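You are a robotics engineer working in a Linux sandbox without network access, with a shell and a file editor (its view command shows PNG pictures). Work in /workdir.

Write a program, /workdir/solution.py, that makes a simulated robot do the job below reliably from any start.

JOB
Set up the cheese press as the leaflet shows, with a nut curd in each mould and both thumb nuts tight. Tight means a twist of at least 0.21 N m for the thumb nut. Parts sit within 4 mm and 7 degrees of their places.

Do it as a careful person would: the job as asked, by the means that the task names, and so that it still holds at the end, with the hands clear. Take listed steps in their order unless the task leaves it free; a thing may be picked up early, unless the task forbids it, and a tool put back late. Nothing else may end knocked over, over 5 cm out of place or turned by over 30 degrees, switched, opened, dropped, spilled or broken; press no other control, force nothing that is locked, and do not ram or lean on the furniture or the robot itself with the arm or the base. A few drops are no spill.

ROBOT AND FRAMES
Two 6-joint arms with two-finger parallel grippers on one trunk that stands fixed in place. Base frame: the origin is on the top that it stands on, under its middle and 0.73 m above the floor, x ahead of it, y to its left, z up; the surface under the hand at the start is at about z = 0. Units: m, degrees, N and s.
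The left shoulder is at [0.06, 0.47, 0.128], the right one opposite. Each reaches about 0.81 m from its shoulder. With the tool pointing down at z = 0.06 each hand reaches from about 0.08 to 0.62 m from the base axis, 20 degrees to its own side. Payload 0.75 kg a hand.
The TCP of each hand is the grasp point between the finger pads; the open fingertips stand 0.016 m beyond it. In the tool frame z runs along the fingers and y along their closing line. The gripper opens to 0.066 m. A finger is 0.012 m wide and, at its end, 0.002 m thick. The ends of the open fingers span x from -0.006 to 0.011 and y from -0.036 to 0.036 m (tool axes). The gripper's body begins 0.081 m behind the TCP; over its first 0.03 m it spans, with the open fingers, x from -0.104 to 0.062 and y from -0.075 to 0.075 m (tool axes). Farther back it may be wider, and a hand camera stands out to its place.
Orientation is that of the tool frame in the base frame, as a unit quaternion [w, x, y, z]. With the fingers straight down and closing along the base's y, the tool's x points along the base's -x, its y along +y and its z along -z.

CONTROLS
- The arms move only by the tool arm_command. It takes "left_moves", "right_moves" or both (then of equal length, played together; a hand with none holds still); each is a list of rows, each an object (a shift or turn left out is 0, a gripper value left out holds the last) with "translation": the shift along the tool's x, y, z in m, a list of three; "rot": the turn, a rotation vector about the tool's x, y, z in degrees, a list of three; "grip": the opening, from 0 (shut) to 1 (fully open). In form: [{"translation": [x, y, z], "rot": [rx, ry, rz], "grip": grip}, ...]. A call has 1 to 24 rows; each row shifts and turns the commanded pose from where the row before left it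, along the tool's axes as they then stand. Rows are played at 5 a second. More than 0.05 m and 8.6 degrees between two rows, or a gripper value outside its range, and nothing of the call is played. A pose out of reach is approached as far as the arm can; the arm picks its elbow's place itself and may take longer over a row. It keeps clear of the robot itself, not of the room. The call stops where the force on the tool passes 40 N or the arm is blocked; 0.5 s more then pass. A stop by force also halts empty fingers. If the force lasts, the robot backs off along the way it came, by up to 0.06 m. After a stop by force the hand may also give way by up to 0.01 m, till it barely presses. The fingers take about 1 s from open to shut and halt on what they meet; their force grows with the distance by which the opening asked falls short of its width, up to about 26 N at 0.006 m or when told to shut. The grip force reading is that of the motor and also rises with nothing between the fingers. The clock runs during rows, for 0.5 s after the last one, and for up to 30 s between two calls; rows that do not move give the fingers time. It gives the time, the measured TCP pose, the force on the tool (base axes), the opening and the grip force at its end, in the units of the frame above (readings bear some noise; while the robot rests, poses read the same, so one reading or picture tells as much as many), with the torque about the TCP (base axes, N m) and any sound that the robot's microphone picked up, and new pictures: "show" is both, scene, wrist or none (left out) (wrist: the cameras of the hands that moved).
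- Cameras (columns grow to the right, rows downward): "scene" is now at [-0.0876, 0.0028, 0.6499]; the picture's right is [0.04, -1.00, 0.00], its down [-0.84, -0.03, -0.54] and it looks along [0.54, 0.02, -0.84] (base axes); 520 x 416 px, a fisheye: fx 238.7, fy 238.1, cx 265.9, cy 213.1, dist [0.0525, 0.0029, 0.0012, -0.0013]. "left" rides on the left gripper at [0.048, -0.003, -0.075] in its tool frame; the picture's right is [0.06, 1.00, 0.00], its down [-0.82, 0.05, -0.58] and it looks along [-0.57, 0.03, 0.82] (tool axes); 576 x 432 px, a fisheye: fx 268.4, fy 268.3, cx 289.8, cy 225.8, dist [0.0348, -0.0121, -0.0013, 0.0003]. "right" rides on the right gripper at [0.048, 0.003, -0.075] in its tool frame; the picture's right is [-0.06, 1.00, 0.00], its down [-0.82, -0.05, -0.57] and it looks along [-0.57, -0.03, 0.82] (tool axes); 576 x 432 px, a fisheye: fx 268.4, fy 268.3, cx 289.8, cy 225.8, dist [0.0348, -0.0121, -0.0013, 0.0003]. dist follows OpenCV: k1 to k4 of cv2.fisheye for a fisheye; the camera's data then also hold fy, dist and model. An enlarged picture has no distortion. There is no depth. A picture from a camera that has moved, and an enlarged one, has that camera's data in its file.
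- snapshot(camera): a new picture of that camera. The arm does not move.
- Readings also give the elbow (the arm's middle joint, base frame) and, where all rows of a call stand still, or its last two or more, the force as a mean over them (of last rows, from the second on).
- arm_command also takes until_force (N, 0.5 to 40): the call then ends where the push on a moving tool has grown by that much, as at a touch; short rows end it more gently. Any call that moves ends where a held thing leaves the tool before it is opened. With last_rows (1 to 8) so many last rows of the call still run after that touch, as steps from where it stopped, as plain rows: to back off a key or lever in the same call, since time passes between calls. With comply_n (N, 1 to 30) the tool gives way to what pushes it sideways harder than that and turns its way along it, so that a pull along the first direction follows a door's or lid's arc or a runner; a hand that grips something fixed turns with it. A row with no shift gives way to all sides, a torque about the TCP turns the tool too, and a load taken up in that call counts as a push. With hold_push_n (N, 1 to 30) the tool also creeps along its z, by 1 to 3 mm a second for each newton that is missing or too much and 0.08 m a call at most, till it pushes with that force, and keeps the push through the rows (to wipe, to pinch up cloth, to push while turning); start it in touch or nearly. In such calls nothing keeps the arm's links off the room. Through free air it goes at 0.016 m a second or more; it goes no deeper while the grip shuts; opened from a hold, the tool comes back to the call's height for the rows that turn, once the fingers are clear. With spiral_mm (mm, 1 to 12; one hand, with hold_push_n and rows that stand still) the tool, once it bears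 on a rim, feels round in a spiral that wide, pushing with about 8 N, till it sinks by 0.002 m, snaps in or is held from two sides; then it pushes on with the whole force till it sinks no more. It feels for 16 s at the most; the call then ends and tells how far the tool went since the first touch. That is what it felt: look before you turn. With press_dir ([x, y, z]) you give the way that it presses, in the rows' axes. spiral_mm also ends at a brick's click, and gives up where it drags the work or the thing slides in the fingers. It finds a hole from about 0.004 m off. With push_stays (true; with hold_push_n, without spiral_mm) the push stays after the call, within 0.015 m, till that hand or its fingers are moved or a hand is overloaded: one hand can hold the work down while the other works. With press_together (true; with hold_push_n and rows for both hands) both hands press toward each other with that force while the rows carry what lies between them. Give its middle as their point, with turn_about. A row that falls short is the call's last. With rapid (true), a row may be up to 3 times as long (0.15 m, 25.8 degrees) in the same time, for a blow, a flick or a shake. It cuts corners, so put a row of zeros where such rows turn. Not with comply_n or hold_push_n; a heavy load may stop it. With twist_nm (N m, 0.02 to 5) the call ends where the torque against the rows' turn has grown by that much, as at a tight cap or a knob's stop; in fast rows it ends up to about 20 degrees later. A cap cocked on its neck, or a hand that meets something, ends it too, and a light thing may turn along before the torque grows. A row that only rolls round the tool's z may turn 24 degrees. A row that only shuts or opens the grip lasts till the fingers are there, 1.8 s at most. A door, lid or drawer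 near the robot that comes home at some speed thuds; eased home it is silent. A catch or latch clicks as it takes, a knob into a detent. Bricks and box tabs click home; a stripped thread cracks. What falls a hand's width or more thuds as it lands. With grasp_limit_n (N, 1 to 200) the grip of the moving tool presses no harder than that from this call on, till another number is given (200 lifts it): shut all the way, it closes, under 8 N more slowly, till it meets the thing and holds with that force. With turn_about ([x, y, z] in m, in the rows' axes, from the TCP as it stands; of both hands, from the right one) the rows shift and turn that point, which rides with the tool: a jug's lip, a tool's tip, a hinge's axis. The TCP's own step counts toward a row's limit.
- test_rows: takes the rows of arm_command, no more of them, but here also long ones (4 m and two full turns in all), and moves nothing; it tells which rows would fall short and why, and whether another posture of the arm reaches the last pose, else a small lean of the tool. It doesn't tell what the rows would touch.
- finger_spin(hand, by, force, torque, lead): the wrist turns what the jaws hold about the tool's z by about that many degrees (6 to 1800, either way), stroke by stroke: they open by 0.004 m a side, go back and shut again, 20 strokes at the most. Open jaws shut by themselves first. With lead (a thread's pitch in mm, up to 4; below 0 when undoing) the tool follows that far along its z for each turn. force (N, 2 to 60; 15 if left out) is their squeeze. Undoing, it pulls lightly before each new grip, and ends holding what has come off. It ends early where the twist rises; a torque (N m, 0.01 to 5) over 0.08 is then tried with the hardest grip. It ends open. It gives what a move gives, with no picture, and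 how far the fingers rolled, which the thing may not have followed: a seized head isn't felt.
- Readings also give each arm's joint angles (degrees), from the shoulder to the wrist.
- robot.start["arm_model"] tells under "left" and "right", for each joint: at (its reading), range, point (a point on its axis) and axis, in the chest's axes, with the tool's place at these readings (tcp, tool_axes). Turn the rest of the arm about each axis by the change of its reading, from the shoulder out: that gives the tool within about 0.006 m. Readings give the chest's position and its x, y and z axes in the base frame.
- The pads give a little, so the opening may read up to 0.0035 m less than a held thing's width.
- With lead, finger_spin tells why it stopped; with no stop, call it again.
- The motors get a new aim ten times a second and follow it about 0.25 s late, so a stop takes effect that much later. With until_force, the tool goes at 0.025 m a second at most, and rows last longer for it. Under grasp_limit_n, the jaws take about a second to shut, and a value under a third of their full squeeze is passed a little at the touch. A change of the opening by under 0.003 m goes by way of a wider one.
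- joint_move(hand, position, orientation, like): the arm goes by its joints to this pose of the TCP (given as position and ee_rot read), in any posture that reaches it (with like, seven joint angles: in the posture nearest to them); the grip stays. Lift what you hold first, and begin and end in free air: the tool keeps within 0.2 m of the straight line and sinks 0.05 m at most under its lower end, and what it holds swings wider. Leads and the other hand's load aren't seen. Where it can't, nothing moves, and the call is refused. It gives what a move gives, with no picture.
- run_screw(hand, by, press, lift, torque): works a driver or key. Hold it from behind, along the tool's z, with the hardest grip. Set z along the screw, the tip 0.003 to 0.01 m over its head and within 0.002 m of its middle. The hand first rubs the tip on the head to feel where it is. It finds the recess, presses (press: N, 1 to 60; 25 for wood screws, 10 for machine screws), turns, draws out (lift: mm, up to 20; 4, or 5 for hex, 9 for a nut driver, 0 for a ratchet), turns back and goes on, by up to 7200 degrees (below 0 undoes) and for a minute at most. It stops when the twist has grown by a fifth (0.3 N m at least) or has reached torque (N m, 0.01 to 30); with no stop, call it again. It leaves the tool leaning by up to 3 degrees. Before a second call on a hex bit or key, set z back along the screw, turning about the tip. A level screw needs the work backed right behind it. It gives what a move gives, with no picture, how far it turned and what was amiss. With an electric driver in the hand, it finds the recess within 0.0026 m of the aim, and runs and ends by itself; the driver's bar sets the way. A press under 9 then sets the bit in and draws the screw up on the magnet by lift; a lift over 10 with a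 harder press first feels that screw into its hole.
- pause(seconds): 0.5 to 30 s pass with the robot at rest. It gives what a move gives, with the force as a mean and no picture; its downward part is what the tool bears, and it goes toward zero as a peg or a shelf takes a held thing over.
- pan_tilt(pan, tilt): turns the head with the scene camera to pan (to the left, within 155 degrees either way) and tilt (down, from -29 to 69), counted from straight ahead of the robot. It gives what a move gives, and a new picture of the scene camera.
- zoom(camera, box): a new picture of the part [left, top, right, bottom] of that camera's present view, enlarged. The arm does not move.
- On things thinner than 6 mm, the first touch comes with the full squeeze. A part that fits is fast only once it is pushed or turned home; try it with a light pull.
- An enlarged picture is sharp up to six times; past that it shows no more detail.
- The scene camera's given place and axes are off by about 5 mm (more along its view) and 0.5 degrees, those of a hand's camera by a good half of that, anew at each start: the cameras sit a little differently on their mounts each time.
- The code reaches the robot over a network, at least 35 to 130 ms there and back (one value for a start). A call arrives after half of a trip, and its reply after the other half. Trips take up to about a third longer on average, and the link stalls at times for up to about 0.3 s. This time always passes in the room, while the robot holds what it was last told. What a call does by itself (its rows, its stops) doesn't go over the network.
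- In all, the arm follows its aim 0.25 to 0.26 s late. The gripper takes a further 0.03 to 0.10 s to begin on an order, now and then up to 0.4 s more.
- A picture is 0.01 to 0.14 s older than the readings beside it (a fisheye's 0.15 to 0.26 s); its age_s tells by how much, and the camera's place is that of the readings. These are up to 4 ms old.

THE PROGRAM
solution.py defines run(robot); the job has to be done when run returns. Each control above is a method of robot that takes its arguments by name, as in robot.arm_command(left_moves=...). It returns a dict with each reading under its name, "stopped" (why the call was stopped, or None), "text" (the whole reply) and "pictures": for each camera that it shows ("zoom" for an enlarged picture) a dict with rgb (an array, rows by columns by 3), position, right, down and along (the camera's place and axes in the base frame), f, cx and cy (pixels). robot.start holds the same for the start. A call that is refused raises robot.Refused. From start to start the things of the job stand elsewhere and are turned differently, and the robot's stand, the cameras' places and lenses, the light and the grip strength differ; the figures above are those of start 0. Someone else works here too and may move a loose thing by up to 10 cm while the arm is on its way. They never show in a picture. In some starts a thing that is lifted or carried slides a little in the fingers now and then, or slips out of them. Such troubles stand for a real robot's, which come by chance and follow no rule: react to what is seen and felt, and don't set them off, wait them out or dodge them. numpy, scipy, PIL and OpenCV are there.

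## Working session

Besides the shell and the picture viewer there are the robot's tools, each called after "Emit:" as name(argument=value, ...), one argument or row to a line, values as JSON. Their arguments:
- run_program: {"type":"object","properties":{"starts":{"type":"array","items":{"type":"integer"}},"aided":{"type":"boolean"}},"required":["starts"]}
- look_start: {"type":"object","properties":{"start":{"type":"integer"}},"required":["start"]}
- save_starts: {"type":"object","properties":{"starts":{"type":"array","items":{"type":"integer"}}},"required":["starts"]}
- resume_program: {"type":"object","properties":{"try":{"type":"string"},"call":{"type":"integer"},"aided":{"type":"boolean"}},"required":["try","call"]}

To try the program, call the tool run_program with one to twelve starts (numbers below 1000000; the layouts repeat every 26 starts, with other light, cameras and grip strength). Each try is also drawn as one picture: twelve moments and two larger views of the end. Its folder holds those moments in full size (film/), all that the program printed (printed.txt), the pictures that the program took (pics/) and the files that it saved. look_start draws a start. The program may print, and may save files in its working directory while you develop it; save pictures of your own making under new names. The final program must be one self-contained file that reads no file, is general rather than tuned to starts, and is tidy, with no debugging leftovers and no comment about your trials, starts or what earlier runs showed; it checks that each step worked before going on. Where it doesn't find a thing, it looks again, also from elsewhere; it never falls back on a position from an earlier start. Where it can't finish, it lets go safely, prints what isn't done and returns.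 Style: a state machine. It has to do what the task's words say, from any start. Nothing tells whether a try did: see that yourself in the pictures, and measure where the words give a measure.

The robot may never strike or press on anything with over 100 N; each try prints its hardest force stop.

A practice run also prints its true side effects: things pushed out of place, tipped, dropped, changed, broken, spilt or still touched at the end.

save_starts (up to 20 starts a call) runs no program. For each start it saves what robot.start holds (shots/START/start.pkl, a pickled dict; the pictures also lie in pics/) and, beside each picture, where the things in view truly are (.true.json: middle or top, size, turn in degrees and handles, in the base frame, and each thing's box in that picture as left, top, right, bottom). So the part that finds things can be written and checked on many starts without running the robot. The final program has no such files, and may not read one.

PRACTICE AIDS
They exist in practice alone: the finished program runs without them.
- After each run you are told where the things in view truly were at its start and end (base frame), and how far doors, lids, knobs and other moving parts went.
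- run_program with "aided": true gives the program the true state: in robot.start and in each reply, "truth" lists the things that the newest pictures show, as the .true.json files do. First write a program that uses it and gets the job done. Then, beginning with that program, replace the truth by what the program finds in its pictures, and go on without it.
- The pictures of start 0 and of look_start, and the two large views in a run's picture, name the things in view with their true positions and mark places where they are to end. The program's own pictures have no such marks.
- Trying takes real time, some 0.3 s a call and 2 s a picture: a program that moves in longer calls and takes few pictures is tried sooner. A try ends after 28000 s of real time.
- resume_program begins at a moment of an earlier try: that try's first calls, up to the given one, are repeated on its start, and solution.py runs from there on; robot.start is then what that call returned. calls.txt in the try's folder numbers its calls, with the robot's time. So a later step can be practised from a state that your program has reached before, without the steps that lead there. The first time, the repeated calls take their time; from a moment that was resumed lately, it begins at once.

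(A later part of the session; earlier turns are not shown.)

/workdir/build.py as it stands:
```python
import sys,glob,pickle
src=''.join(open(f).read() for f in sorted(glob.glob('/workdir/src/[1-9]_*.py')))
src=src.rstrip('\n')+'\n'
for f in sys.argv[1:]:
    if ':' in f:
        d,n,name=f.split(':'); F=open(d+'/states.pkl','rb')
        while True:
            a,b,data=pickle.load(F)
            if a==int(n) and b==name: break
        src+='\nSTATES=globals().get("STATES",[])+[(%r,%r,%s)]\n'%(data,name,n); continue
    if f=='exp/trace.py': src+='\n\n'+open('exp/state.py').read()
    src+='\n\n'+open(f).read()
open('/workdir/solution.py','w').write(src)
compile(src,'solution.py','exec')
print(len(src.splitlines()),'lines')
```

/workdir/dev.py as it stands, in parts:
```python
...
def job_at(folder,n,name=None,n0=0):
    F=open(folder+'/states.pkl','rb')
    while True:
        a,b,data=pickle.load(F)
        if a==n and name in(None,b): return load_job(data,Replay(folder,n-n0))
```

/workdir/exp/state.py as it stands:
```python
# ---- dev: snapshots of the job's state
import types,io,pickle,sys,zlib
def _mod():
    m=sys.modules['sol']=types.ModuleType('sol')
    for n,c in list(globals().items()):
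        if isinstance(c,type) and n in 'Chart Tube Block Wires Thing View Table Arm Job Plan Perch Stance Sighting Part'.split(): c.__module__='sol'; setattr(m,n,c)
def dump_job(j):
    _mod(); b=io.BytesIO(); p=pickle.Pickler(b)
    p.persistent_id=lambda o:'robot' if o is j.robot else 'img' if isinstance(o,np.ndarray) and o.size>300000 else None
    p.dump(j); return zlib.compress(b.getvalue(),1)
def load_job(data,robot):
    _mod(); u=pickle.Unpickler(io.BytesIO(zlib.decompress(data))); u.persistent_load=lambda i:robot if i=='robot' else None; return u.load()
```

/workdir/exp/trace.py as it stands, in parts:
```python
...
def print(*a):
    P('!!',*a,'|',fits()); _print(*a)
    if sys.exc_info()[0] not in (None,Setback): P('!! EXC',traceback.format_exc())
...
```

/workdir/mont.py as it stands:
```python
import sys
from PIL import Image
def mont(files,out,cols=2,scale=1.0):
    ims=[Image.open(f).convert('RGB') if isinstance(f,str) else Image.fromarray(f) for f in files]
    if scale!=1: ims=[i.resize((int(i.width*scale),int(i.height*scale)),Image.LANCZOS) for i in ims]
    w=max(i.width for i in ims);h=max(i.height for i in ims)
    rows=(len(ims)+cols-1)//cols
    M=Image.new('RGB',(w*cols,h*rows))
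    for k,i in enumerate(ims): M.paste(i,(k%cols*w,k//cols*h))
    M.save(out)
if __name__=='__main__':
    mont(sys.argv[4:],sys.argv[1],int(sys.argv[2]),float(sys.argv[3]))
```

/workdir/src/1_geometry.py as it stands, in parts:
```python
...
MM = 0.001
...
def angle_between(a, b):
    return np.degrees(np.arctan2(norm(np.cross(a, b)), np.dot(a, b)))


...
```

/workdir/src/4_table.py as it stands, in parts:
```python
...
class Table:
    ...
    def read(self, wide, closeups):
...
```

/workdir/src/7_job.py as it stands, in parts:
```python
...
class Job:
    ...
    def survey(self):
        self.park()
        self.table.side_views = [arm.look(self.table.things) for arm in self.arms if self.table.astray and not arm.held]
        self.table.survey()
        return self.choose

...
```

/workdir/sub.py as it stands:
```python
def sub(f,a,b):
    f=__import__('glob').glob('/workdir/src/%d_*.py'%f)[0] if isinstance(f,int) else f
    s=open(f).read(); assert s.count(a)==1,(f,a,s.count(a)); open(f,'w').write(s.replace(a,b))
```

```bash
cd /workdir && cat > exp/x6.py <<'E'
import numpy as np,glob,re,sys
rows=[]
for d in sorted(glob.glob('runs/%s_*'%sys.argv[1])):
    try: L=open(d+'/log.txt').read().split('\n')
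    except: continue
    low=[]
    for l in L:
        if l.endswith('] lower'): low=[]; st=0
        if 'STIR' in l: st+=1
        x=re.match(r'      lower rel \[(.*?)\] tilt \[(.*?)\] yaw (\S+) F \[(.*)\]',l)
        if x: low.append([*map(float,x[1].split()),*map(float,x[2].split()),float(x[3]),*eval(x[4])])
        x=re.match(r'   end (\d+) rel \[(.*?)\] tilt \[(.*?)\] yaw (\S+) held \[(.*?)\]',l)
        if x and low:
            a=np.array(low); i=np.argmin(abs(a[:,2]-30)); hx=float(x[5].split()[0])
            f=lambda lo,hi:a[(a[:,2]>lo)&(a[:,2]<hi),8].mean() if ((a[:,2]>lo)&(a[:,2]<hi)).any() else np.nan
            rows.append((abs(hx),'%s:%s x%+.0f h%s t%s st%d |@30 %+.1f %+.1f t%+.1f y%+.1f F%.0f>%.0f'%(d[5:].replace('_start','/'),x[1],hx,x[2].split()[2],x[3].split()[0],st,a[i,0],a[i,1],a[i,3],a[i,5],f(30,50),f(8,26))))
small=[r for r in rows if r[0]<12]
print(len(small),'central; end tilts',sorted(abs(float(r[1].split()[3][1:])) for r in small)[-12:], 'stirred',sum(' st0' not in r[1] for r in small))
for r in sorted(rows):
    if r[0]>=12 or abs(float(r[1].split()[3][1:]))>1: print(r[1])
E
python3 exp/x6.py '0[34]*'
```

```text
73 central; end tilts [0.6, 0.6, 0.7, 0.7, 0.7, 0.7, 0.8, 0.9, 1.2, 1.3, 1.8, 2.4] stirred 35
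035/141:509 x+1 h83.5 t1.2 st3 |@30 +0.6 -0.4 t-0.8 y-0.2 F2>1
032/116:448 x+2 h1.9 t2.4 st3 |@30 -0.8 +0.7 t-0.4 y+0.1 F2>3
042/43:556 x+2 h0.8 t1.3 st1 |@30 -0.3 +0.4 t+0.3 y-0.0 F3>5
031/90:524 x+2 h1.5 t1.8 st3 |@30 -0.3 -0.0 t+0.4 y-0.2 F3>6
049/233:535 x-20 h0.2 t-0.3 st1 |@30 -0.5 +0.6 t-0.0 y-0.0 F2>2
032/112:419 x-21 h-0.2 t0. st0 |@30 -0.4 +0.0 t+0.0 y+0.2 F3>3
049/227:499 x-21 h0.8 t0.2 st0 |@30 -0.4 -0.0 t+0.1 y+0.0 F3>2
048/144:598 x-22 h1. t0.1 st3 |@30 -1.5 +0.7 t-0.0 y-0.1 F3>3
032/105:532 x-22 h74.2 t-0.2 st3 |@30 -1.3 -0.3 t-0.4 y+0.4 F3>7
035/138:670 x-22 h-0. t-0.6 st0 |@30 -0.2 -0.2 t-1.5 y+0.0 F2>2
048/164:444 x-22 h-0.3 t-0.1 st0 |@30 +0.4 -0.3 t-0.1 y-0.1 F3>3
032/104:557 x-22 h69.8 t0.1 st0 |@30 +1.2 -0.5 t+0.1 y-0.0 F3>nan
032/105:568 x-22 h0.7 t1.3 st1 |@30 -0.0 -1.2 t-0.0 y+0.2 F3>6
038/14:568 x-22 h69. t-0.3 st3 |@30 -0.5 +0.2 t-0.0 y+0.1 Fnan>nan
038/14:672 x-22 h2.8 t-0.6 st0 |@30 +1.1 -0.1 t-0.6 y+60.0 Fnan>nan
044/157:510 x-22 h80.9 t-1.2 st3 |@30 +1.2 -1.0 t-0.5 y-0.2 F1>nan
044/161:508 x-22 h68.8 t0.2 st3 |@30 +1.8 +0.8 t-1.2 y-0.0 F4>nan
044/161:591 x-22 h0.7 t-0.5 st3 |@30 +2.1 +0.9 t-0.7 y+0.1 F4>3
048/166:406 x-22 h0.3 t0.6 st0 |@30 +0.7 -0.3 t+0.8 y-0.1 F2>2
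038/14:592 x-22 h70.1 t-0.1 st3 |@30 -0.3 -0.1 t+0.0 y-0.0 Fnan>nan
042/46:383 x-22 h0.1 t0. st0 |@30 +0.1 -0.2 t+0.0 y-89.9 Fnan>nan
044/161:460 x-22 h68.4 t-0.4 st3 |@30 -1.5 -2.5 t-1.3 y-0.4 Fnan>nan
044/161:556 x-22 h73.4 t-0.1 st3 |@30 +2.3 +1.0 t-0.8 y+0.0 F4>nan
045/161:530 x-22 h0.2 t0.1 st7 |@30 +1.6 +1.0 t-0.6 y-0.0 F4>5
038/14:616 x-22 h69.7 t0.2 st3 |@30 +0.3 -0.5 t+0.1 y-0.1 Fnan>nan
032/104:589 x-22 h-0. t0. st0 |@30 -0.0 -0.1 t-0.0 y-0.0 F3>2
042/46:442 x-22 h73.3 t-0.3 st0 |@30 +0.5 +1.4 t-0.7 y-0.2 F5>nan
049/226:533 x-22 h0.4 t-0.1 st0 |@30 +0.4 +0.3 t+0.4 y+0.1 F3>2
044/156:514 x-23 h0.1 t0.1 st0 |@30 -0.0 +0.0 t-0.0 y+0.1 F3>3
043/40:586 x-23 h1.5 t0.7 st2 |@30 -0.4 +0.2 t+0.0 y-0.1 F3>7
044/157:547 x-23 h0.1 t0.3 st0 |@30 -0.2 -0.1 t+0.0 y-0.2 F2>3
044/92:567 x-23 h1. t0. st0 |@30 -0.3 -0.9 t+0.3 y-0.1 F3>3
042/46:476 x-23 h70.3 t-0. st2 |@30 -0.5 -0.1 t+0.5 y+0.4 F2>6
042/46:507 x-23 h0.2 t0.4 st0 |@30 +0.5 -0.6 t+0.2 y+0.0 F2>3
032/109:433 x-23 h5.1 t0.8 st3 |@30 +0.1 -0.0 t+1.1 y-0.1 F3>-0
049/222:556 x-23 h0.8 t-0.3 st1 |@30 -0.6 +0.9 t-0.2 y-0.0 F3>4
049/223:509 x-24 h4.7 t-4.8 st0 |@30 +0.3 -0.3 t+0.7 y-0.5 F2>6
048/67:740 x-24 h0.2 t0.1 st0 |@30 -0.3 +0.9 t+0.0 y-0.1 F3>3
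030/88:554 x-24 h1. t-0.7 st0 |@30 -0.6 -0.7 t-1.1 y-0.1 F2>2
032/114:465 x-24 h0.2 t0.1 st0 |@30 -0.5 -0.6 t+0.7 y+0.1 F2>2
042/41:559 x-24 h1.9 t1.9 st2 |@30 +0.5 +0.7 t-0.1 y-0.2 F3>6
044/118:673 x-24 h1.2 t-0.9 st0 |@30 -0.3 -0.9 t+0.3 y+0.1 F4>6
035/135:594 x-24 h84.5 t1.5 st3 |@30 -0.9 -1.4 t-0.5 y+0.1 F3>3
042/41:527 x-24 h69.2 t-0.2 st0 |@30 +0.5 +0.5 t+0.4 y+0.1 F3>6
035/135:645 x-24 h0.3 t0.1 st1 |@30 +0.3 +0.1 t-0.6 y-0.2 F2>2
044/118:596 x-24 h69.3 t0.1 st0 |@30 -0.9 -0.3 t+0.4 y-0.1 F3>nan
044/118:626 x-24 h68.7 t0.2 st3 |@30 -0.5 -0.3 t+0.7 y-0.2 F3>nan
031/86:521 x+26 h2.4 t-1.3 st0 |@30 +0.1 -0.4 t-1.2 y-0.1 F2>2
038/14:777 x+27 h70.6 t0.2 st3 |@30 -0.9 -1.3 t+0.4 y-0.4 Fnan>nan
038/14:753 x+27 h67.6 t-0. st3 |@30 -0.4 -1.9 t+1.1 y-0.3 Fnan>nan
038/14:728 x+27 h68.6 t0.2 st3 |@30 -2.7 -1.2 t+1.2 y-0.0 Fnan>nan
038/14:830 x+28 h2.5 t-0. st0 |@30 +0.3 +0.5 t-0.0 y+60.2 Fnan>nan
038/14:1308 x+28 h1.2 t0.1 st0 |@30 -0.2 -0.3 t+0.2 y+60.0 Fnan>nan
038/14:1260 x+28 h68.8 t0. st3 |@30 -0.0 +0.1 t+0.1 y-0.2 Fnan>nan
038/14:1237 x+28 h68.8 t0.1 st3 |@30 -0.8 +0.7 t-0.1 y-0.4 Fnan>nan
038/14:1214 x+29 h69.3 t0. st3 |@30 -0.6 +0.2 t-0.0 y-0.1 Fnan>nan
030/82:627 x+29 h5. t5.1 st3 |@30 -0.1 +0.6 t+0.7 y+0.1 F2>5
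049/233:446 x+30 h4.4 t4.5 st0 |@30 -0.1 +0.2 t+1.0 y-0.2 F3>5
044/25:461 x-43 h0.8 t0.8 st0 |@30 +0.2 -0.8 t-0.5 y-0.1 F3>2
048/51:480 x-45 h0.7 t-0.3 st0 |@30 -0.5 +0.2 t-0.7 y-0.0 F3>2
048/66:803 x-45 h1.1 t-0.3 st4 |@30 +0.4 +1.5 t-0.2 y-0.2 F5>2
038/14:1142 x-45 h2.3 t0.2 st0 |@30 -0.5 +0.9 t+0.1 y+59.9 Fnan>nan
048/66:746 x-45 h64.9 t-1.2 st28 |@30 +0.1 +1.5 t-0.2 y+0.4 F-1>1
038/14:1068 x-46 h67.8 t-0. st3 |@30 -0.7 +0.4 t-0.0 y+0.2 Fnan>nan
038/14:1092 x-46 h70.4 t0.3 st3 |@30 -0.4 -0.3 t+0.2 y-0.2 Fnan>nan
038/14:1044 x-46 h69.9 t-0.1 st3 |@30 -0.7 +0.4 t+0.1 y-0.1 Fnan>nan
031/83:527 x+52 h7.5 t-0.4 st3 |@30 -0.2 +0.1 t-0.5 y+0.1 F1>1
035/136:674 x+73 h1.7 t0.1 st3 |@30 -1.0 -0.0 t+0.0 y-0.1 F3>2
035/136:623 x+73 h75.5 t-0.6 st3 |@30 +0.6 +0.1 t-0.1 y+0.1 Fnan>nan
030/78:720 x+78 h-0.4 t-0.3 st0 |@30 -0.7 -0.1 t-0.2 y-0.1 F3>2
```

```bash
cd /workdir && PYTHONPATH=. python3 - <<'E'
from sub import sub
sub(7,'''        if self.slant < 8 and self.height < np.clip(self.entry - 5 * MM, end + 3 * MM, end + 8 * MM):
''','''        square = self.slant < (3 if self.kind == "bar" else 8)  # a bar that is askew wedges on its rods
        if square and self.height < np.clip(self.entry - 5 * MM, end + 3 * MM, end + 8 * MM):
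''')
sub(4,'''            if step not in self.doubtful:
                self.seated[step] = part if fit.support > 0.5 else known
''','''            if step in self.doubtful:
                self.astray.add(part.kind)
            else:
                self.seated[step] = part if fit.support > 0.5 else known
''')
E
cat > exp/x7.py <<'E'
exec(open('dev.py').read())
for d,n in(('runs/049_start223',511),('runs/049_start233',448)):
    j=job_at(d,n,'survey'); j.table.chart_at_grasp=None; t0=time.time()
    j.survey(); print(j.table.astray,[(p.kind,p.middle*1000,angle_between(Z,p.axis).round(1)) for p in j.table.loose if p.kind=='bar'],time.time()-t0)
E
python3 exp/x7.py
```

```text
{'bar', 'mould'} [('bar', array([ 301.82, -105.28,  110.78]), np.float64(4.9))] 64.07524085044861
{'bar'} [('bar', array([336.33, -54.4 , 119.92]), np.float64(5.4))] 47.219194650650024
```

```bash
cd /workdir && python3 build.py && awk 'length>120' solution.py | wc -l && timeout 550 python3 -c "S=33;exec(open('exp/mock.py').read())" 2>&1 | tail -5; python3 build.py exp/trace.py; df -h /workdir | tail -1
```

```text
1987 lines
0
The press is set up and both thumb nuts are tight.
2100 lines
/dev/vda        252G   35G   48G  43% /
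```

Emit:
run_program(
  starts=[209,210,211,212,213,214,215,216,217,218,219,220],
)

```text
start 209: the program ran to its end; ended at 1265 s after 937 calls; force stops 0; side effects: none; picture: runs/050_start209/film.png
truly, at the start (base frame, m): press base middle [0.347, -0.128, 0.083], turned 90.0 degrees; drain disc middle [0.385, 0.216, 0.015], turned 28.0 degrees; drain disc middle [0.45, -0.435, 0.015], turned 107.0 degrees; cheese mould middle [0.178, 0.028, 0.032], turned 0.0 degrees; cheese mould middle [0.164, -0.258, 0.03], turned -70.0 degrees; nut curd middle [0.179, 0.202, 0.021], turned 90.0 degrees; nut curd middle [0.243, -0.096, 0.024], turned -71.0 degrees; wooden follower middle [0.482, 0.007, 0.028], turned 0.0 degrees; wooden follower middle [0.289, -0.478, 0.026], turned 109.0 degrees; press spring middle [0.324, 0.198, 0.022], turned -58.0 degrees; press spring middle [0.48, -0.292, 0.022], turned -156.0 degrees; cross bar middle [0.425, -0.11, 0.016], turned -90.0 degrees; thumb nut middle [0.273, 0.248, 0.018], turned 138.0 degrees; thumb nut middle [0.546, -0.385, 0.008], turned 5.0 degrees; green prep board middle [0.35, -0.11, 0.005], turned -90.0 degrees; leaflet middle [0.623, -0.11, 0.133], turned -90.0 degrees
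truly, at the end (base frame, m): press base middle [0.346, -0.127, 0.083], turned 90.0 degrees; cheese mould middle [0.345, -0.085, 0.051], turned 59.0 degrees; cheese mould middle [0.345, -0.17, 0.051], turned -169.0 degrees; wooden follower middle [0.346, -0.085, 0.082], turned 30.0 degrees; wooden follower middle [0.346, -0.17, 0.082], turned 78.0 degrees; press spring middle [0.345, -0.028, 0.124], turned -67.0 degrees; press spring middle [0.345, -0.227, 0.124], turned -177.0 degrees; cross bar middle [0.345, -0.128, 0.106], turned -90.0 degrees; thumb nut middle [0.345, -0.027, 0.144], turned 129.0 degrees; thumb nut middle [0.346, -0.227, 0.144], turned 19.0 degrees; cream cloth middle [0.357, 0.4, 0.009], its own corners [[0.234, 0.305, 0.001], [0.241, 0.456, 0.001], [0.479, 0.5, 0.001], [0.478, 0.34, 0.001]], 43% lying open; red cloth middle [0.339, -0.614, 0.005], its own corners [[0.474, -0.544, 0.001], [0.467, -0.689, 0.001], [0.217, -0.715, 0.001], [0.209, -0.578, 0.001]], 56% lying open; green prep board middle [0.35, -0.11, 0.005], turned -90.0 degrees; leaflet middle [0.623, -0.11, 0.133], turned -90.0 degrees
The press is set up and both thumb nuts are tight.

start 210: the program ran to its end; ended at 1240 s after 975 calls; force stops 0; side effects: none; picture: runs/050_start210/film.png
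truly, at the start (base frame, m): press base middle [0.298, -0.059, 0.083], turned -91.0 degrees; drain disc middle [0.136, 0.12, 0.005], turned 21.0 degrees; drain disc middle [0.282, -0.338, 0.015], turned 115.0 degrees; cheese mould middle [0.429, 0.157, 0.035], turned 109.0 degrees; cheese mould middle [0.405, -0.406, 0.035], turned 124.0 degrees; nut curd middle [0.349, 0.226, 0.024], turned 14.0 degrees; nut curd middle [0.172, -0.125, 0.021], turned 62.0 degrees; wooden follower middle [0.282, 0.274, 0.028], turned 172.0 degrees; wooden follower middle [0.205, -0.304, 0.028], turned -14.0 degrees; press spring middle [0.289, 0.141, 0.022], turned -127.0 degrees; press spring middle [0.163, -0.016, 0.008], turned -91.0 degrees; cross bar middle [0.418, -0.062, 0.016], turned -91.0 degrees; thumb nut middle [0.497, 0.291, 0.018], turned -75.0 degrees; thumb nut middle [0.47, -0.141, 0.018], turned -3.0 degrees; green prep board middle [0.343, -0.06, 0.005], turned -91.0 degrees; leaflet middle [0.629, -0.019, 0.133], turned -89.0 degrees
truly, at the end (base frame, m): press base middle [0.299, -0.059, 0.083], turned -91.0 degrees; cheese mould middle [0.298, -0.1, 0.051], turned 107.0 degrees; cheese mould middle [0.3, -0.016, 0.051], turned 114.0 degrees; wooden follower middle [0.3, -0.017, 0.082], turned -179.0 degrees; wooden follower middle [0.298, -0.099, 0.082], turned -5.0 degrees; press spring middle [0.3, 0.041, 0.124], turned -137.0 degrees; press spring middle [0.296, -0.158, 0.124], turned -69.0 degrees; cross bar middle [0.298, -0.059, 0.106], turned -91.0 degrees; thumb nut middle [0.301, 0.041, 0.144], turned -170.0 degrees; thumb nut middle [0.296, -0.159, 0.144], turned 67.0 degrees; cream cloth middle [0.357, 0.45, 0.009], its own corners [[0.234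, 0.355, 0.001], [0.241, 0.506, 0.001], [0.479, 0.551, 0.001], [0.478, 0.39, 0.001]], 43% lying open; red cloth middle [0.34, -0.564, 0.005], its own corners [[0.475, -0.494, 0.001], [0.468, -0.639, 0.001], [0.217, -0.665, 0.001], [0.21, -0.528, 0.001]], 56% lying open; green prep board middle [0.343, -0.06, 0.005], turned -91.0 degrees
Setback in reach: the disc is no longer where it was
The press is set up and both thumb nuts are tight.

start 211: the program ran to its end; ended at 1389 s after 1041 calls; force stops 0; side effects: none; picture: runs/050_start211/film.png
truly, at the start (base frame, m): press base middle [0.238, -0.126, 0.082], turned -170.0 degrees; drain disc middle [0.17, 0.196, 0.01], turned 22.0 degrees; drain disc middle [0.394, -0.349, 0.015], turned 82.0 degrees; cheese mould middle [0.507, 0.353, 0.031], turned -165.0 degrees; cheese mould middle [0.262, 0.021, 0.035], turned -171.0 degrees; nut curd middle [0.36, 0.223, 0.024], turned 135.0 degrees; nut curd middle [0.249, -0.387, 0.02], turned 81.0 degrees; wooden follower middle [0.394, 0.364, 0.024], turned 175.0 degrees; wooden follower middle [0.165, 0.016, 0.018], turned 149.0 degrees; press spring middle [0.171, 0.25, 0.008], turned -90.0 degrees; press spring middle [0.502, -0.08, 0.022], turned 76.0 degrees; cross bar middle [0.463, 0.083, 0.016], turned 98.0 degrees; thumb nut middle [0.286, 0.314, 0.018], turned -92.0 degrees; thumb nut middle [0.377, -0.287, 0.018], turned -122.0 degrees; green prep board middle [0.35, -0.01, 0.005], turned -90.0 degrees; leaflet middle [0.635, -0.013, 0.133], turned -90.0 degrees
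truly, at the end (base frame, m): press base middle [0.235, -0.127, 0.082], turned -171.0 degrees; cheese mould middle [0.195, -0.134, 0.049], turned 41.0 degrees; cheese mould middle [0.275, -0.121, 0.05], turned -172.0 degrees; wooden follower middle [0.274, -0.121, 0.081], turned -135.0 degrees; wooden follower middle [0.194, -0.134, 0.08], turned 157.0 degrees; press spring middle [0.332, -0.112, 0.124], turned 106.0 degrees; cross bar middle [0.234, -0.126, 0.104], turned -171.0 degrees; thumb nut middle [0.333, -0.111, 0.144], turned 175.0 degrees; thumb nut middle [0.135, -0.143, 0.141], turned -16.0 degrees; red cloth middle [0.339, -0.514, 0.005], its own corners [[0.474, -0.444, 0.001], [0.467, -0.589, 0.001], [0.217, -0.615, 0.001], [0.209, -0.478, 0.001]], 56% lying open; cream cloth middle [0.357, 0.5, 0.009], its own corners [[0.234, 0.405, 0.001], [0.241, 0.556, 0.001], [0.479, 0.6, 0.001], [0.478, 0.44, 0.001]], 43% lying open
The press is set up and both thumb nuts are tight.

start 212: the program ran to its end; ended at 2373 s after 2099 calls; force stops 0; side effects: none; picture: runs/050_start212/film.png
truly, at the start (base frame, m): press base middle [0.305, -0.06, 0.083], turned -90.0 degrees; drain disc middle [0.204, 0.262, 0.015], turned 158.0 degrees; drain disc middle [0.271, -0.344, 0.015], turned 12.0 degrees; cheese mould middle [0.341, 0.288, 0.035], turned 168.0 degrees; cheese mould middle [0.509, -0.428, 0.03], turned -102.0 degrees; nut curd middle [0.421, 0.059, 0.024], turned 28.0 degrees; nut curd middle [0.178, -0.091, 0.021], turned -79.0 degrees; wooden follower middle [0.489, 0.228, 0.028], turned -167.0 degrees; wooden follower middle [0.191, -0.364, 0.028], turned -153.0 degrees; press spring middle [0.167, 0.027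, 0.012], turned 131.0 degrees; press spring middle [0.392, -0.417, 0.022], turned -158.0 degrees; cross bar middle [0.42, -0.171, 0.016], turned -105.0 degrees; thumb nut middle [0.262, 0.106, 0.018], turned 71.0 degrees; thumb nut middle [0.242, -0.248, 0.018], turned -91.0 degrees; green prep board middle [0.35, -0.06, 0.005], turned -90.0 degrees; leaflet middle [0.623, -0.06, 0.133], turned -90.0 degrees
truly, at the end (base frame, m): press base middle [0.306, -0.06, 0.083], turned -91.0 degrees; cheese mould middle [0.306, -0.101, 0.051], turned 156.0 degrees; cheese mould middle [0.307, -0.017, 0.051], turned -161.0 degrees; wooden follower middle [0.307, -0.016, 0.082], turned -138.0 degrees; wooden follower middle [0.306, -0.101, 0.082], turned -144.0 degrees; press spring middle [0.306, 0.04, 0.124], turned 119.0 degrees; press spring middle [0.305, -0.16, 0.124], turned -169.0 degrees; cross bar middle [0.305, -0.06, 0.106], turned 89.0 degrees; thumb nut middle [0.307, 0.04, 0.144], turned -15.0 degrees; thumb nut middle [0.305, -0.16, 0.144], turned -6.0 degrees; cream cloth middle [0.357, 0.45, 0.009], its own corners [[0.234, 0.355, 0.001], [0.241, 0.506, 0.001], [0.479, 0.551, 0.001], [0.478, 0.39, 0.001]], 43% lying open; red cloth middle [0.34, -0.564, 0.005], its own corners [[0.475, -0.494, 0.001], [0.468, -0.639, 0.001], [0.217, -0.665, 0.001], [0.21, -0.528, 0.001]], 56% lying open; green prep board middle [0.35, -0.06, 0.005], turned -90.0 degrees
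Setback in lower: the bar does not go down into its place
Setback in lower: the bar does not go down into its place
Setback in lower: the bar does not go down into its place
Setback in lower: the bar does not go down into its place
The press is set up and both thumb nuts are tight.

start 213: the program ran to its end; ended at 1108 s after 839 calls; force stops 0; side effects: none; picture: runs/050_start213/film.png
truly, at the start (base frame, m): press base middle [0.305, -0.01, 0.083], turned -90.0 degrees; drain disc middle [0.192, 0.267, 0.015], turned 69.0 degrees; drain disc middle [0.194, -0.296, 0.015], turned 54.0 degrees; cheese mould middle [0.171, 0.165, 0.031], turned -23.0 degrees; cheese mould middle [0.192, -0.069, 0.035], turned -1.0 degrees; nut curd middle [0.43, 0.163, 0.024], turned -95.0 degrees; nut curd middle [0.435, -0.368, 0.024], turned 165.0 degrees; wooden follower middle [0.352, 0.294, 0.028], turned -120.0 degrees; wooden follower middle [0.281, -0.24, 0.028], turned -75.0 degrees; press spring middle [0.258, 0.363, 0.012], turned 88.0 degrees; press spring middle [0.269, -0.296, 0.022], turned 2.0 degrees; cross bar middle [0.425, -0.01, 0.016], turned -90.0 degrees; thumb nut middle [0.506, 0.329, 0.018], turned 129.0 degrees; thumb nut middle [0.491, -0.049, 0.018], turned 52.0 degrees; green prep board middle [0.35, -0.01, 0.005], turned -90.0 degrees; leaflet middle [0.623, -0.01, 0.133], turned -90.0 degrees
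truly, at the end (base frame, m): press base middle [0.305, -0.01, 0.083], turned -90.0 degrees; cheese mould middle [0.305, 0.031, 0.051], turned 40.0 degrees; cheese mould middle [0.305, -0.052, 0.051], turned -101.0 degrees; wooden follower middle [0.305, 0.031, 0.082], turned -110.0 degrees; wooden follower middle [0.305, -0.053, 0.082], turned -76.0 degrees; press spring middle [0.305, 0.089, 0.124], turned 87.0 degrees; press spring middle [0.305, -0.109, 0.124], turned -8.0 degrees; cross bar middle [0.305, -0.01, 0.106], turned -90.0 degrees; thumb nut middle [0.305, 0.09, 0.144], turned 45.0 degrees; thumb nut middle [0.305, -0.11, 0.144], turned 156.0 degrees; cream cloth middle [0.357, 0.5, 0.009], its own corners [[0.234, 0.405, 0.001], [0.241, 0.556, 0.001], [0.479, 0.601, 0.001], [0.478, 0.44, 0.001]], 43% lying open; red cloth middle [0.34, -0.514, 0.005], its own corners [[0.475, -0.444, 0.001], [0.468, -0.589, 0.001], [0.217, -0.615, 0.001], [0.21, -0.478, 0.001]], 56% lying open; green prep board middle [0.35, -0.01, 0.005], turned -90.0 degrees
Setback in reach: the bar is no longer where it was
The press is set up and both thumb nuts are tight.

start 214: the program ran to its end; ended at 1174 s after 806 calls; force stops 0; side effects: none; picture: runs/050_start214/film.png
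truly, at the start (base frame, m): press base middle [0.283, 0.055, 0.083], turned -80.0 degrees; drain disc middle [0.179, 0.285, 0.012], turned 142.0 degrees; drain disc middle [0.178, -0.282, 0.012], turned 86.0 degrees; cheese mould middle [0.299, 0.283, 0.035], turned 89.0 degrees; cheese mould middle [0.536, -0.343, 0.03], turned -31.0 degrees; nut curd middle [0.161, 0.178, 0.014], turned -145.0 degrees; nut curd middle [0.158, -0.101, 0.014], turned 153.0 degrees; wooden follower middle [0.395, 0.152, 0.028], turned -88.0 degrees; wooden follower middle [0.43, -0.265, 0.028], turned -27.0 degrees; press spring middle [0.338, 0.369, 0.012], turned 130.0 degrees; press spring middle [0.309, -0.178, 0.022], turned -59.0 degrees; cross bar middle [0.425, -0.01, 0.016], turned -90.0 degrees; thumb nut middle [0.498, 0.325, 0.018], turned -4.0 degrees; thumb nut middle [0.347, -0.124, 0.018], turned 86.0 degrees; red cloth middle [0.339, -0.514, 0.005], its own corners [[0.474, -0.444, 0.001], [0.467, -0.589, 0.001], [0.217, -0.615, 0.001], [0.209, -0.478, 0.001]], 56% lying open; cream cloth middle [0.357, 0.5, 0.009], its own corners [[0.234, 0.405, 0.001], [0.241, 0.556, 0.001], [0.479, 0.6, 0.001], [0.478, 0.44, 0.001]], 43% lying open
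truly, at the end (base frame, m): press base middle [0.283, 0.055, 0.083], turned -80.0 degrees; cheese mould middle [0.29, 0.014, 0.051], turned 109.0 degrees; cheese mould middle [0.276, 0.095, 0.051], turned 26.0 degrees; wooden follower middle [0.276, 0.096, 0.082], turned -69.0 degrees; wooden follower middle [0.291, 0.014, 0.082], turned -47.0 degrees; press spring middle [0.265, 0.154, 0.124], turned 140.0 degrees; press spring middle [0.3, -0.043, 0.124], turned -69.0 degrees; cross bar middle [0.283, 0.056, 0.106], turned -81.0 degrees; thumb nut middle [0.267, 0.154, 0.144], turned -106.0 degrees; thumb nut middle [0.3, -0.044, 0.144], turned -167.0 degrees; cream cloth middle [0.357, 0.5, 0.009], its own corners [[0.234, 0.405, 0.001], [0.241, 0.556, 0.001], [0.479, 0.6, 0.001], [0.478, 0.44, 0.001]], 43% lying open; red cloth middle [0.339, -0.514, 0.005], its own corners [[0.474, -0.444, 0.001], [0.467, -0.589, 0.001], [0.217, -0.615, 0.001], [0.209, -0.478, 0.001]], 56% lying open; green prep board middle [0.35, -0.01, 0.005], turned -90.0 degrees
The press is set up and both thumb nuts are tight.

start 215: the program ran to its end; ended at 1528 s after 1089 calls; force stops 0; side effects: none; picture: runs/050_start215/film.png
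truly, at the start (base frame, m): press base middle [0.293, -0.146, 0.083], turned 41.0 degrees; drain disc middle [0.405, 0.06, 0.015], turned 45.0 degrees; drain disc middle [0.184, -0.319, 0.013], turned -155.0 degrees; cheese mould middle [0.166, 0.056, 0.03], turned 74.0 degrees; cheese mould middle [0.375, -0.37, 0.035], turned 134.0 degrees; nut curd middle [0.523, 0.184, 0.02], turned 78.0 degrees; nut curd middle [0.176, -0.39, 0.02], turned 1.0 degrees; wooden follower middle [0.324, 0.207, 0.028], turned 22.0 degrees; wooden follower middle [0.22, -0.461, 0.028], turned 168.0 degrees; press spring middle [0.405, 0.271, 0.008], turned 2.0 degrees; press spring middle [0.482, -0.327, 0.022], turned -151.0 degrees; cross bar middle [0.477, -0.127, 0.016], turned -100.0 degrees; thumb nut middle [0.178, 0.2, 0.01], turned 25.0 degrees; thumb nut middle [0.462, -0.435, 0.018], turned 69.0 degrees; red cloth middle [0.339, -0.614, 0.005], its own corners [[0.474, -0.544, 0.001], [0.467, -0.689, 0.001], [0.217, -0.715, 0.001], [0.209, -0.578, 0.001]], 56% lying open; green prep board middle [0.35, -0.11, 0.005], turned -90.0 degrees
truly, at the end (base frame, m): press base middle [0.293, -0.145, 0.083], turned 41.0 degrees; cheese mould middle [0.26, -0.173, 0.051], turned 151.0 degrees; cheese mould middle [0.324, -0.12, 0.051], turned 114.0 degrees; wooden follower middle [0.324, -0.119, 0.082], turned 72.0 degrees; wooden follower middle [0.261, -0.172, 0.082], turned -158.0 degrees; press spring middle [0.369, -0.08, 0.124], turned -166.0 degrees; press spring middle [0.217, -0.21, 0.124], turned 177.0 degrees; cross bar middle [0.293, -0.145, 0.106], turned -140.0 degrees; thumb nut middle [0.369, -0.08, 0.144], turned 11.0 degrees; thumb nut middle [0.217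, -0.21, 0.144], turned 99.0 degrees; cream cloth middle [0.357, 0.4, 0.009], its own corners [[0.234, 0.305, 0.001], [0.241, 0.456, 0.001], [0.479, 0.5, 0.001], [0.478, 0.34, 0.001]], 43% lying open; red cloth middle [0.339, -0.614, 0.005], its own corners [[0.474, -0.544, 0.001], [0.467, -0.689, 0.001], [0.217, -0.715, 0.001], [0.209, -0.578, 0.001]], 56% lying open; green prep board middle [0.35, -0.11, 0.005], turned -90.0 degrees; leaflet middle [0.623, -0.11, 0.133], turned -90.0 degrees
Setback in reach: the disc is no longer where it was
Setback in reach: the right arm falls short of its aim
The press is set up and both thumb nuts are tight.

start 216: the program ran to its end; ended at 1272 s after 902 calls; force stops 0; side effects: none; picture: runs/050_start216/film.png
truly, at the start (base frame, m): press base middle [0.303, 0.033, 0.083], turned -90.0 degrees; drain disc middle [0.375, 0.315, 0.015], turned 100.0 degrees; drain disc middle [0.322, -0.252, 0.015], turned 57.0 degrees; cheese mould middle [0.161, 0.32, 0.03], turned 107.0 degrees; cheese mould middle [0.537, -0.282, 0.03], turned -89.0 degrees; nut curd middle [0.458, 0.405, 0.02], turned 172.0 degrees; nut curd middle [0.444, -0.262, 0.024], turned 152.0 degrees; wooden follower middle [0.465, 0.249, 0.028], turned -100.0 degrees; wooden follower middle [0.194, -0.254, 0.028], turned -124.0 degrees; press spring middle [0.379, 0.16, 0.022], turned 54.0 degrees; press spring middle [0.19, 0.024, 0.022], turned 171.0 degrees; cross bar middle [0.477, 0.015, 0.016], turned -100.0 degrees; thumb nut middle [0.354, 0.226, 0.018], turned -169.0 degrees; thumb nut middle [0.192, -0.142, 0.018], turned 55.0 degrees; green prep board middle [0.348, 0.032, 0.005], turned -90.0 degrees;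 leaflet middle [0.627, 0.03, 0.133], turned -91.0 degrees
truly, at the end (base frame, m): press base middle [0.304, 0.033, 0.083], turned -91.0 degrees; cheese mould middle [0.304, 0.075, 0.051], turned 24.0 degrees; cheese mould middle [0.304, -0.009, 0.051], turned -72.0 degrees; wooden follower middle [0.305, 0.074, 0.082], turned -80.0 degrees; wooden follower middle [0.305, -0.009, 0.082], turned -125.0 degrees; press spring middle [0.304, 0.132, 0.124], turned 23.0 degrees; press spring middle [0.303, -0.067, 0.124], turned -169.0 degrees; cross bar middle [0.304, 0.032, 0.106], turned -91.0 degrees; thumb nut middle [0.305, 0.133, 0.144], turned 80.0 degrees; thumb nut middle [0.303, -0.067, 0.144], turned 176.0 degrees; red cloth middle [0.339, -0.464, 0.005], its own corners [[0.474, -0.394, 0.001], [0.467, -0.539, 0.001], [0.217, -0.565, 0.001], [0.209, -0.428, 0.001]], 56% lying open; cream cloth middle [0.357, 0.55, 0.009], its own corners [[0.234, 0.455, 0.001], [0.241, 0.606, 0.001], [0.479, 0.65, 0.001], [0.478, 0.49, 0.001]], 43% lying open; green prep board middle [0.348, 0.032, 0.005], turned -90.0 degrees
The press is set up and both thumb nuts are tight.

start 217: the program ran to its end; ended at 1884 s after 1484 calls; force stops 0; side effects: none; picture: runs/050_start217/film.png
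truly, at the start (base frame, m): press base middle [0.252, 0.073, 0.082], turned 173.0 degrees; drain disc middle [0.31, 0.194, 0.015], turned 124.0 degrees; drain disc middle [0.427, -0.277, 0.015], turned 89.0 degrees; cheese mould middle [0.209, 0.332, 0.035], turned -171.0 degrees; cheese mould middle [0.347, -0.346, 0.035], turned 1.0 degrees; nut curd middle [0.481, 0.348, 0.024], turned 79.0 degrees; nut curd middle [0.524, -0.354, 0.02], turned 156.0 degrees; wooden follower middle [0.443, 0.221, 0.028], turned 22.0 degrees; wooden follower middle [0.169, -0.111, 0.023], turned -2.0 degrees; press spring middle [0.536, 0.233, 0.012], turned -135.0 degrees; press spring middle [0.484, -0.022, 0.022], turned 33.0 degrees; cross bar middle [0.425, -0.01, 0.016], turned -90.0 degrees; thumb nut middle [0.163, 0.236, 0.008], turned 157.0 degrees; thumb nut middle [0.343, -0.068, 0.018], turned -24.0 degrees; green prep board middle [0.35, -0.01, 0.005], turned -90.0 degrees; leaflet middle [0.623, -0.01, 0.133], turned -90.0 degrees
truly, at the end (base frame, m): press base middle [0.253, 0.073, 0.082], turned 173.0 degrees; cheese mould middle [0.212, 0.078, 0.049], turned -178.0 degrees; cheese mould middle [0.295, 0.069, 0.05], turned -26.0 degrees; wooden follower middle [0.212, 0.078, 0.08], turned 67.0 degrees; wooden follower middle [0.294, 0.069, 0.081], turned -49.0 degrees; press spring middle [0.153, 0.086, 0.121], turned -114.0 degrees; press spring middle [0.351, 0.06, 0.124], turned 62.0 degrees; cross bar middle [0.253, 0.072, 0.105], turned -7.0 degrees; thumb nut middle [0.153, 0.086, 0.141], turned 144.0 degrees; thumb nut middle [0.352, 0.06, 0.144], turned 7.0 degrees; cream cloth middle [0.357, 0.5, 0.009], its own corners [[0.234, 0.405,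 0.001], [0.241, 0.556, 0.001], [0.479, 0.6, 0.001], [0.478, 0.44, 0.001]], 43% lying open; red cloth middle [0.339, -0.514, 0.005], its own corners [[0.474, -0.444, 0.001], [0.467, -0.589, 0.001], [0.217, -0.615, 0.001], [0.209, -0.478, 0.001]], 56% lying open; green prep board middle [0.35, -0.011, 0.005], turned -90.0 degrees
Setback in reach: the follower is no longer where it was
Setback in lower: the bar does not go down into its place
Setback in lower: the bar does not go down into its place
The press is set up and both thumb nuts are tight.

start 218: the program ran to its end; ended at 1076 s after 817 calls; force stops 0; side effects: none; picture: runs/050_start218/film.png
truly, at the start (base frame, m): press base middle [0.305, -0.01, 0.083], turned -90.0 degrees; drain disc middle [0.399, 0.365, 0.011], turned 128.0 degrees; drain disc middle [0.187, -0.344, 0.014], turned -103.0 degrees; cheese mould middle [0.265, 0.317, 0.035], turned 155.0 degrees; cheese mould middle [0.512, -0.367, 0.031], turned -116.0 degrees; nut curd middle [0.36, 0.216, 0.024], turned 26.0 degrees; nut curd middle [0.262, -0.277, 0.024], turned 18.0 degrees; wooden follower middle [0.437, 0.207, 0.028], turned 170.0 degrees; wooden follower middle [0.369, -0.328, 0.028], turned 62.0 degrees; press spring middle [0.173, -0.018, 0.012], turned -162.0 degrees; press spring middle [0.273, -0.345, 0.022], turned 104.0 degrees; cross bar middle [0.425, -0.01, 0.016], turned -90.0 degrees; thumb nut middle [0.497, 0.183, 0.018], turned 2.0 degrees; thumb nut middle [0.179, -0.117, 0.01], turned 147.0 degrees; green prep board middle [0.35, -0.01, 0.005], turned -90.0 degrees; leaflet middle [0.627, -0.02, 0.133], turned -91.0 degrees
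truly, at the end (base frame, m): press base middle [0.305, -0.01, 0.083], turned -90.0 degrees; cheese mould middle [0.305, 0.031, 0.051], turned -85.0 degrees; cheese mould middle [0.307, -0.052, 0.051], turned 46.0 degrees; wooden follower middle [0.306, 0.03, 0.082], turned -170.0 degrees; wooden follower middle [0.307, -0.051, 0.082], turned 51.0 degrees; press spring middle [0.305, 0.089, 0.124], turned 168.0 degrees; press spring middle [0.305, -0.11, 0.124], turned 103.0 degrees; cross bar middle [0.306, -0.01, 0.106], turned -90.0 degrees; thumb nut middle [0.306, 0.09, 0.144], turned -88.0 degrees; thumb nut middle [0.305, -0.11, 0.144], turned 113.0 degrees; cream cloth middle [0.357, 0.5, 0.009], its own corners [[0.234, 0.405, 0.001], [0.241, 0.556, 0.001], [0.479, 0.601, 0.001], [0.478, 0.44, 0.001]], 43% lying open; red cloth middle [0.34, -0.514, 0.005], its own corners [[0.475, -0.444, 0.001], [0.468, -0.589, 0.001], [0.217, -0.615, 0.001], [0.21, -0.478, 0.001]], 56% lying open; green prep board middle [0.35, -0.01, 0.005], turned -90.0 degrees
The press is set up and both thumb nuts are tight.

start 219: the program ran to its end; ended at 1202 s after 852 calls; force stops 0; side effects: none; picture: runs/050_start219/film.png
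truly, at the start (base frame, m): press base middle [0.305, 0.04, 0.083], turned -90.0 degrees; drain disc middle [0.29, 0.281, 0.015], turned -50.0 degrees; drain disc middle [0.146, -0.271, 0.005], turned -171.0 degrees; cheese mould middle [0.445, 0.303, 0.035], turned 66.0 degrees; cheese mould middle [0.516, -0.32, 0.03], turned 175.0 degrees; nut curd middle [0.177, 0.237, 0.02], turned 94.0 degrees; nut curd middle [0.179, -0.155, 0.021], turned 88.0 degrees; wooden follower middle [0.169, 0.158, 0.023], turned -24.0 degrees; wooden follower middle [0.18, 0.013, 0.025], turned -172.0 degrees; press spring middle [0.319, 0.222, 0.022], turned -163.0 degrees; press spring middle [0.242, -0.292, 0.022], turned -153.0 degrees; cross bar middle [0.441, 0.055, 0.016], turned -73.0 degrees; thumb nut middle [0.201, 0.357, 0.018], turned -23.0 degrees; thumb nut middle [0.306, -0.306, 0.018], turned 172.0 degrees; red cloth middle [0.339, -0.464, 0.005], its own corners [[0.474, -0.394, 0.001], [0.467, -0.539, 0.001], [0.217, -0.565, 0.001], [0.209, -0.428, 0.001]], 56% lying open; cream cloth middle [0.357, 0.55, 0.009], its own corners [[0.234, 0.455, 0.001], [0.241, 0.606, 0.001], [0.479, 0.65, 0.001], [0.478, 0.49, 0.001]], 43% lying open
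truly, at the end (base frame, m): press base middle [0.305, 0.04, 0.083], turned -90.0 degrees; cheese mould middle [0.306, 0.0, 0.051], turned 86.0 degrees; cheese mould middle [0.305, 0.083, 0.051], turned 85.0 degrees; wooden follower middle [0.305, 0.083, 0.082], turned -83.0 degrees; wooden follower middle [0.306, 0.0, 0.082], turned -155.0 degrees; press spring middle [0.306, 0.14, 0.124], turned -164.0 degrees; press spring middle [0.305, -0.059, 0.124], turned -152.0 degrees; cross bar middle [0.305, 0.04, 0.106], turned -90.0 degrees; thumb nut middle [0.306, 0.14, 0.144], turned -159.0 degrees; thumb nut middle [0.305, -0.06, 0.144], turned -84.0 degrees; red cloth middle [0.339, -0.464, 0.005], its own corners [[0.474, -0.394, 0.001], [0.467, -0.539, 0.001], [0.217, -0.565, 0.001], [0.209, -0.428, 0.001]], 56% lying open; cream cloth middle [0.357, 0.55, 0.009], its own corners [[0.234, 0.455, 0.001], [0.241, 0.606, 0.001], [0.479, 0.65, 0.001], [0.478, 0.49, 0.001]], 43% lying open; green prep board middle [0.35, 0.04, 0.005], turned -90.0 degrees
Setback in reach: the follower is no longer where it was
The press is set up and both thumb nuts are tight.

start 220: the program ran to its end; ended at 1233 s after 841 calls; force stops 0; side effects: none; picture: runs/050_start220/film.png
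truly, at the start (base frame, m): press base middle [0.305, -0.11, 0.083], turned -90.0 degrees; drain disc middle [0.141, -0.016, 0.005], turned -54.0 degrees; drain disc middle [0.416, -0.442, 0.015], turned -10.0 degrees; cheese mould middle [0.537, 0.207, 0.03], turned -17.0 degrees; cheese mould middle [0.375, -0.314, 0.035], turned -5.0 degrees; nut curd middle [0.273, 0.227, 0.024], turned -33.0 degrees; nut curd middle [0.217, -0.006, 0.024], turned -101.0 degrees; wooden follower middle [0.425, 0.054, 0.028], turned 79.0 degrees; wooden follower middle [0.326, -0.396, 0.028], turned 117.0 degrees; press spring middle [0.301, 0.113, 0.022], turned 27.0 degrees; press spring middle [0.177, -0.309, 0.012], turned 36.0 degrees; cross bar middle [0.425, -0.11, 0.016], turned -90.0 degrees; thumb nut middle [0.378, 0.185, 0.018], turned -173.0 degrees; thumb nut middle [0.217, -0.163, 0.018], turned -74.0 degrees; green prep board middle [0.35, -0.11, 0.005], turned -90.0 degrees; leaflet middle [0.632, -0.114, 0.133], turned -91.0 degrees
truly, at the end (base frame, m): press base middle [0.305, -0.11, 0.083], turned -90.0 degrees; cheese mould middle [0.304, -0.151, 0.051], turned -167.0 degrees; cheese mould middle [0.304, -0.068, 0.051], turned -14.0 degrees; wooden follower middle [0.304, -0.068, 0.082], turned -60.0 degrees; wooden follower middle [0.304, -0.151, 0.082], turned 118.0 degrees; press spring middle [0.305, -0.01, 0.124], turned 26.0 degrees; press spring middle [0.305, -0.209, 0.124], turned 38.0 degrees; cross bar middle [0.305, -0.11, 0.106], turned -90.0 degrees; thumb nut middle [0.305, -0.01, 0.144], turned -55.0 degrees; thumb nut middle [0.305, -0.21, 0.144], turned 77.0 degrees; cream cloth middle [0.357, 0.4, 0.009], its own corners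 [[0.234, 0.305, 0.001], [0.241, 0.456, 0.001], [0.479, 0.501, 0.001], [0.478, 0.34, 0.001]], 43% lying open; red cloth middle [0.34, -0.614, 0.005], its own corners [[0.475, -0.544, 0.001], [0.468, -0.689, 0.001], [0.217, -0.715, 0.001], [0.21, -0.578, 0.001]], 56% lying open; green prep board middle [0.35, -0.11, 0.005], turned -90.0 degrees
The press is set up and both thumb nuts are tight.
```

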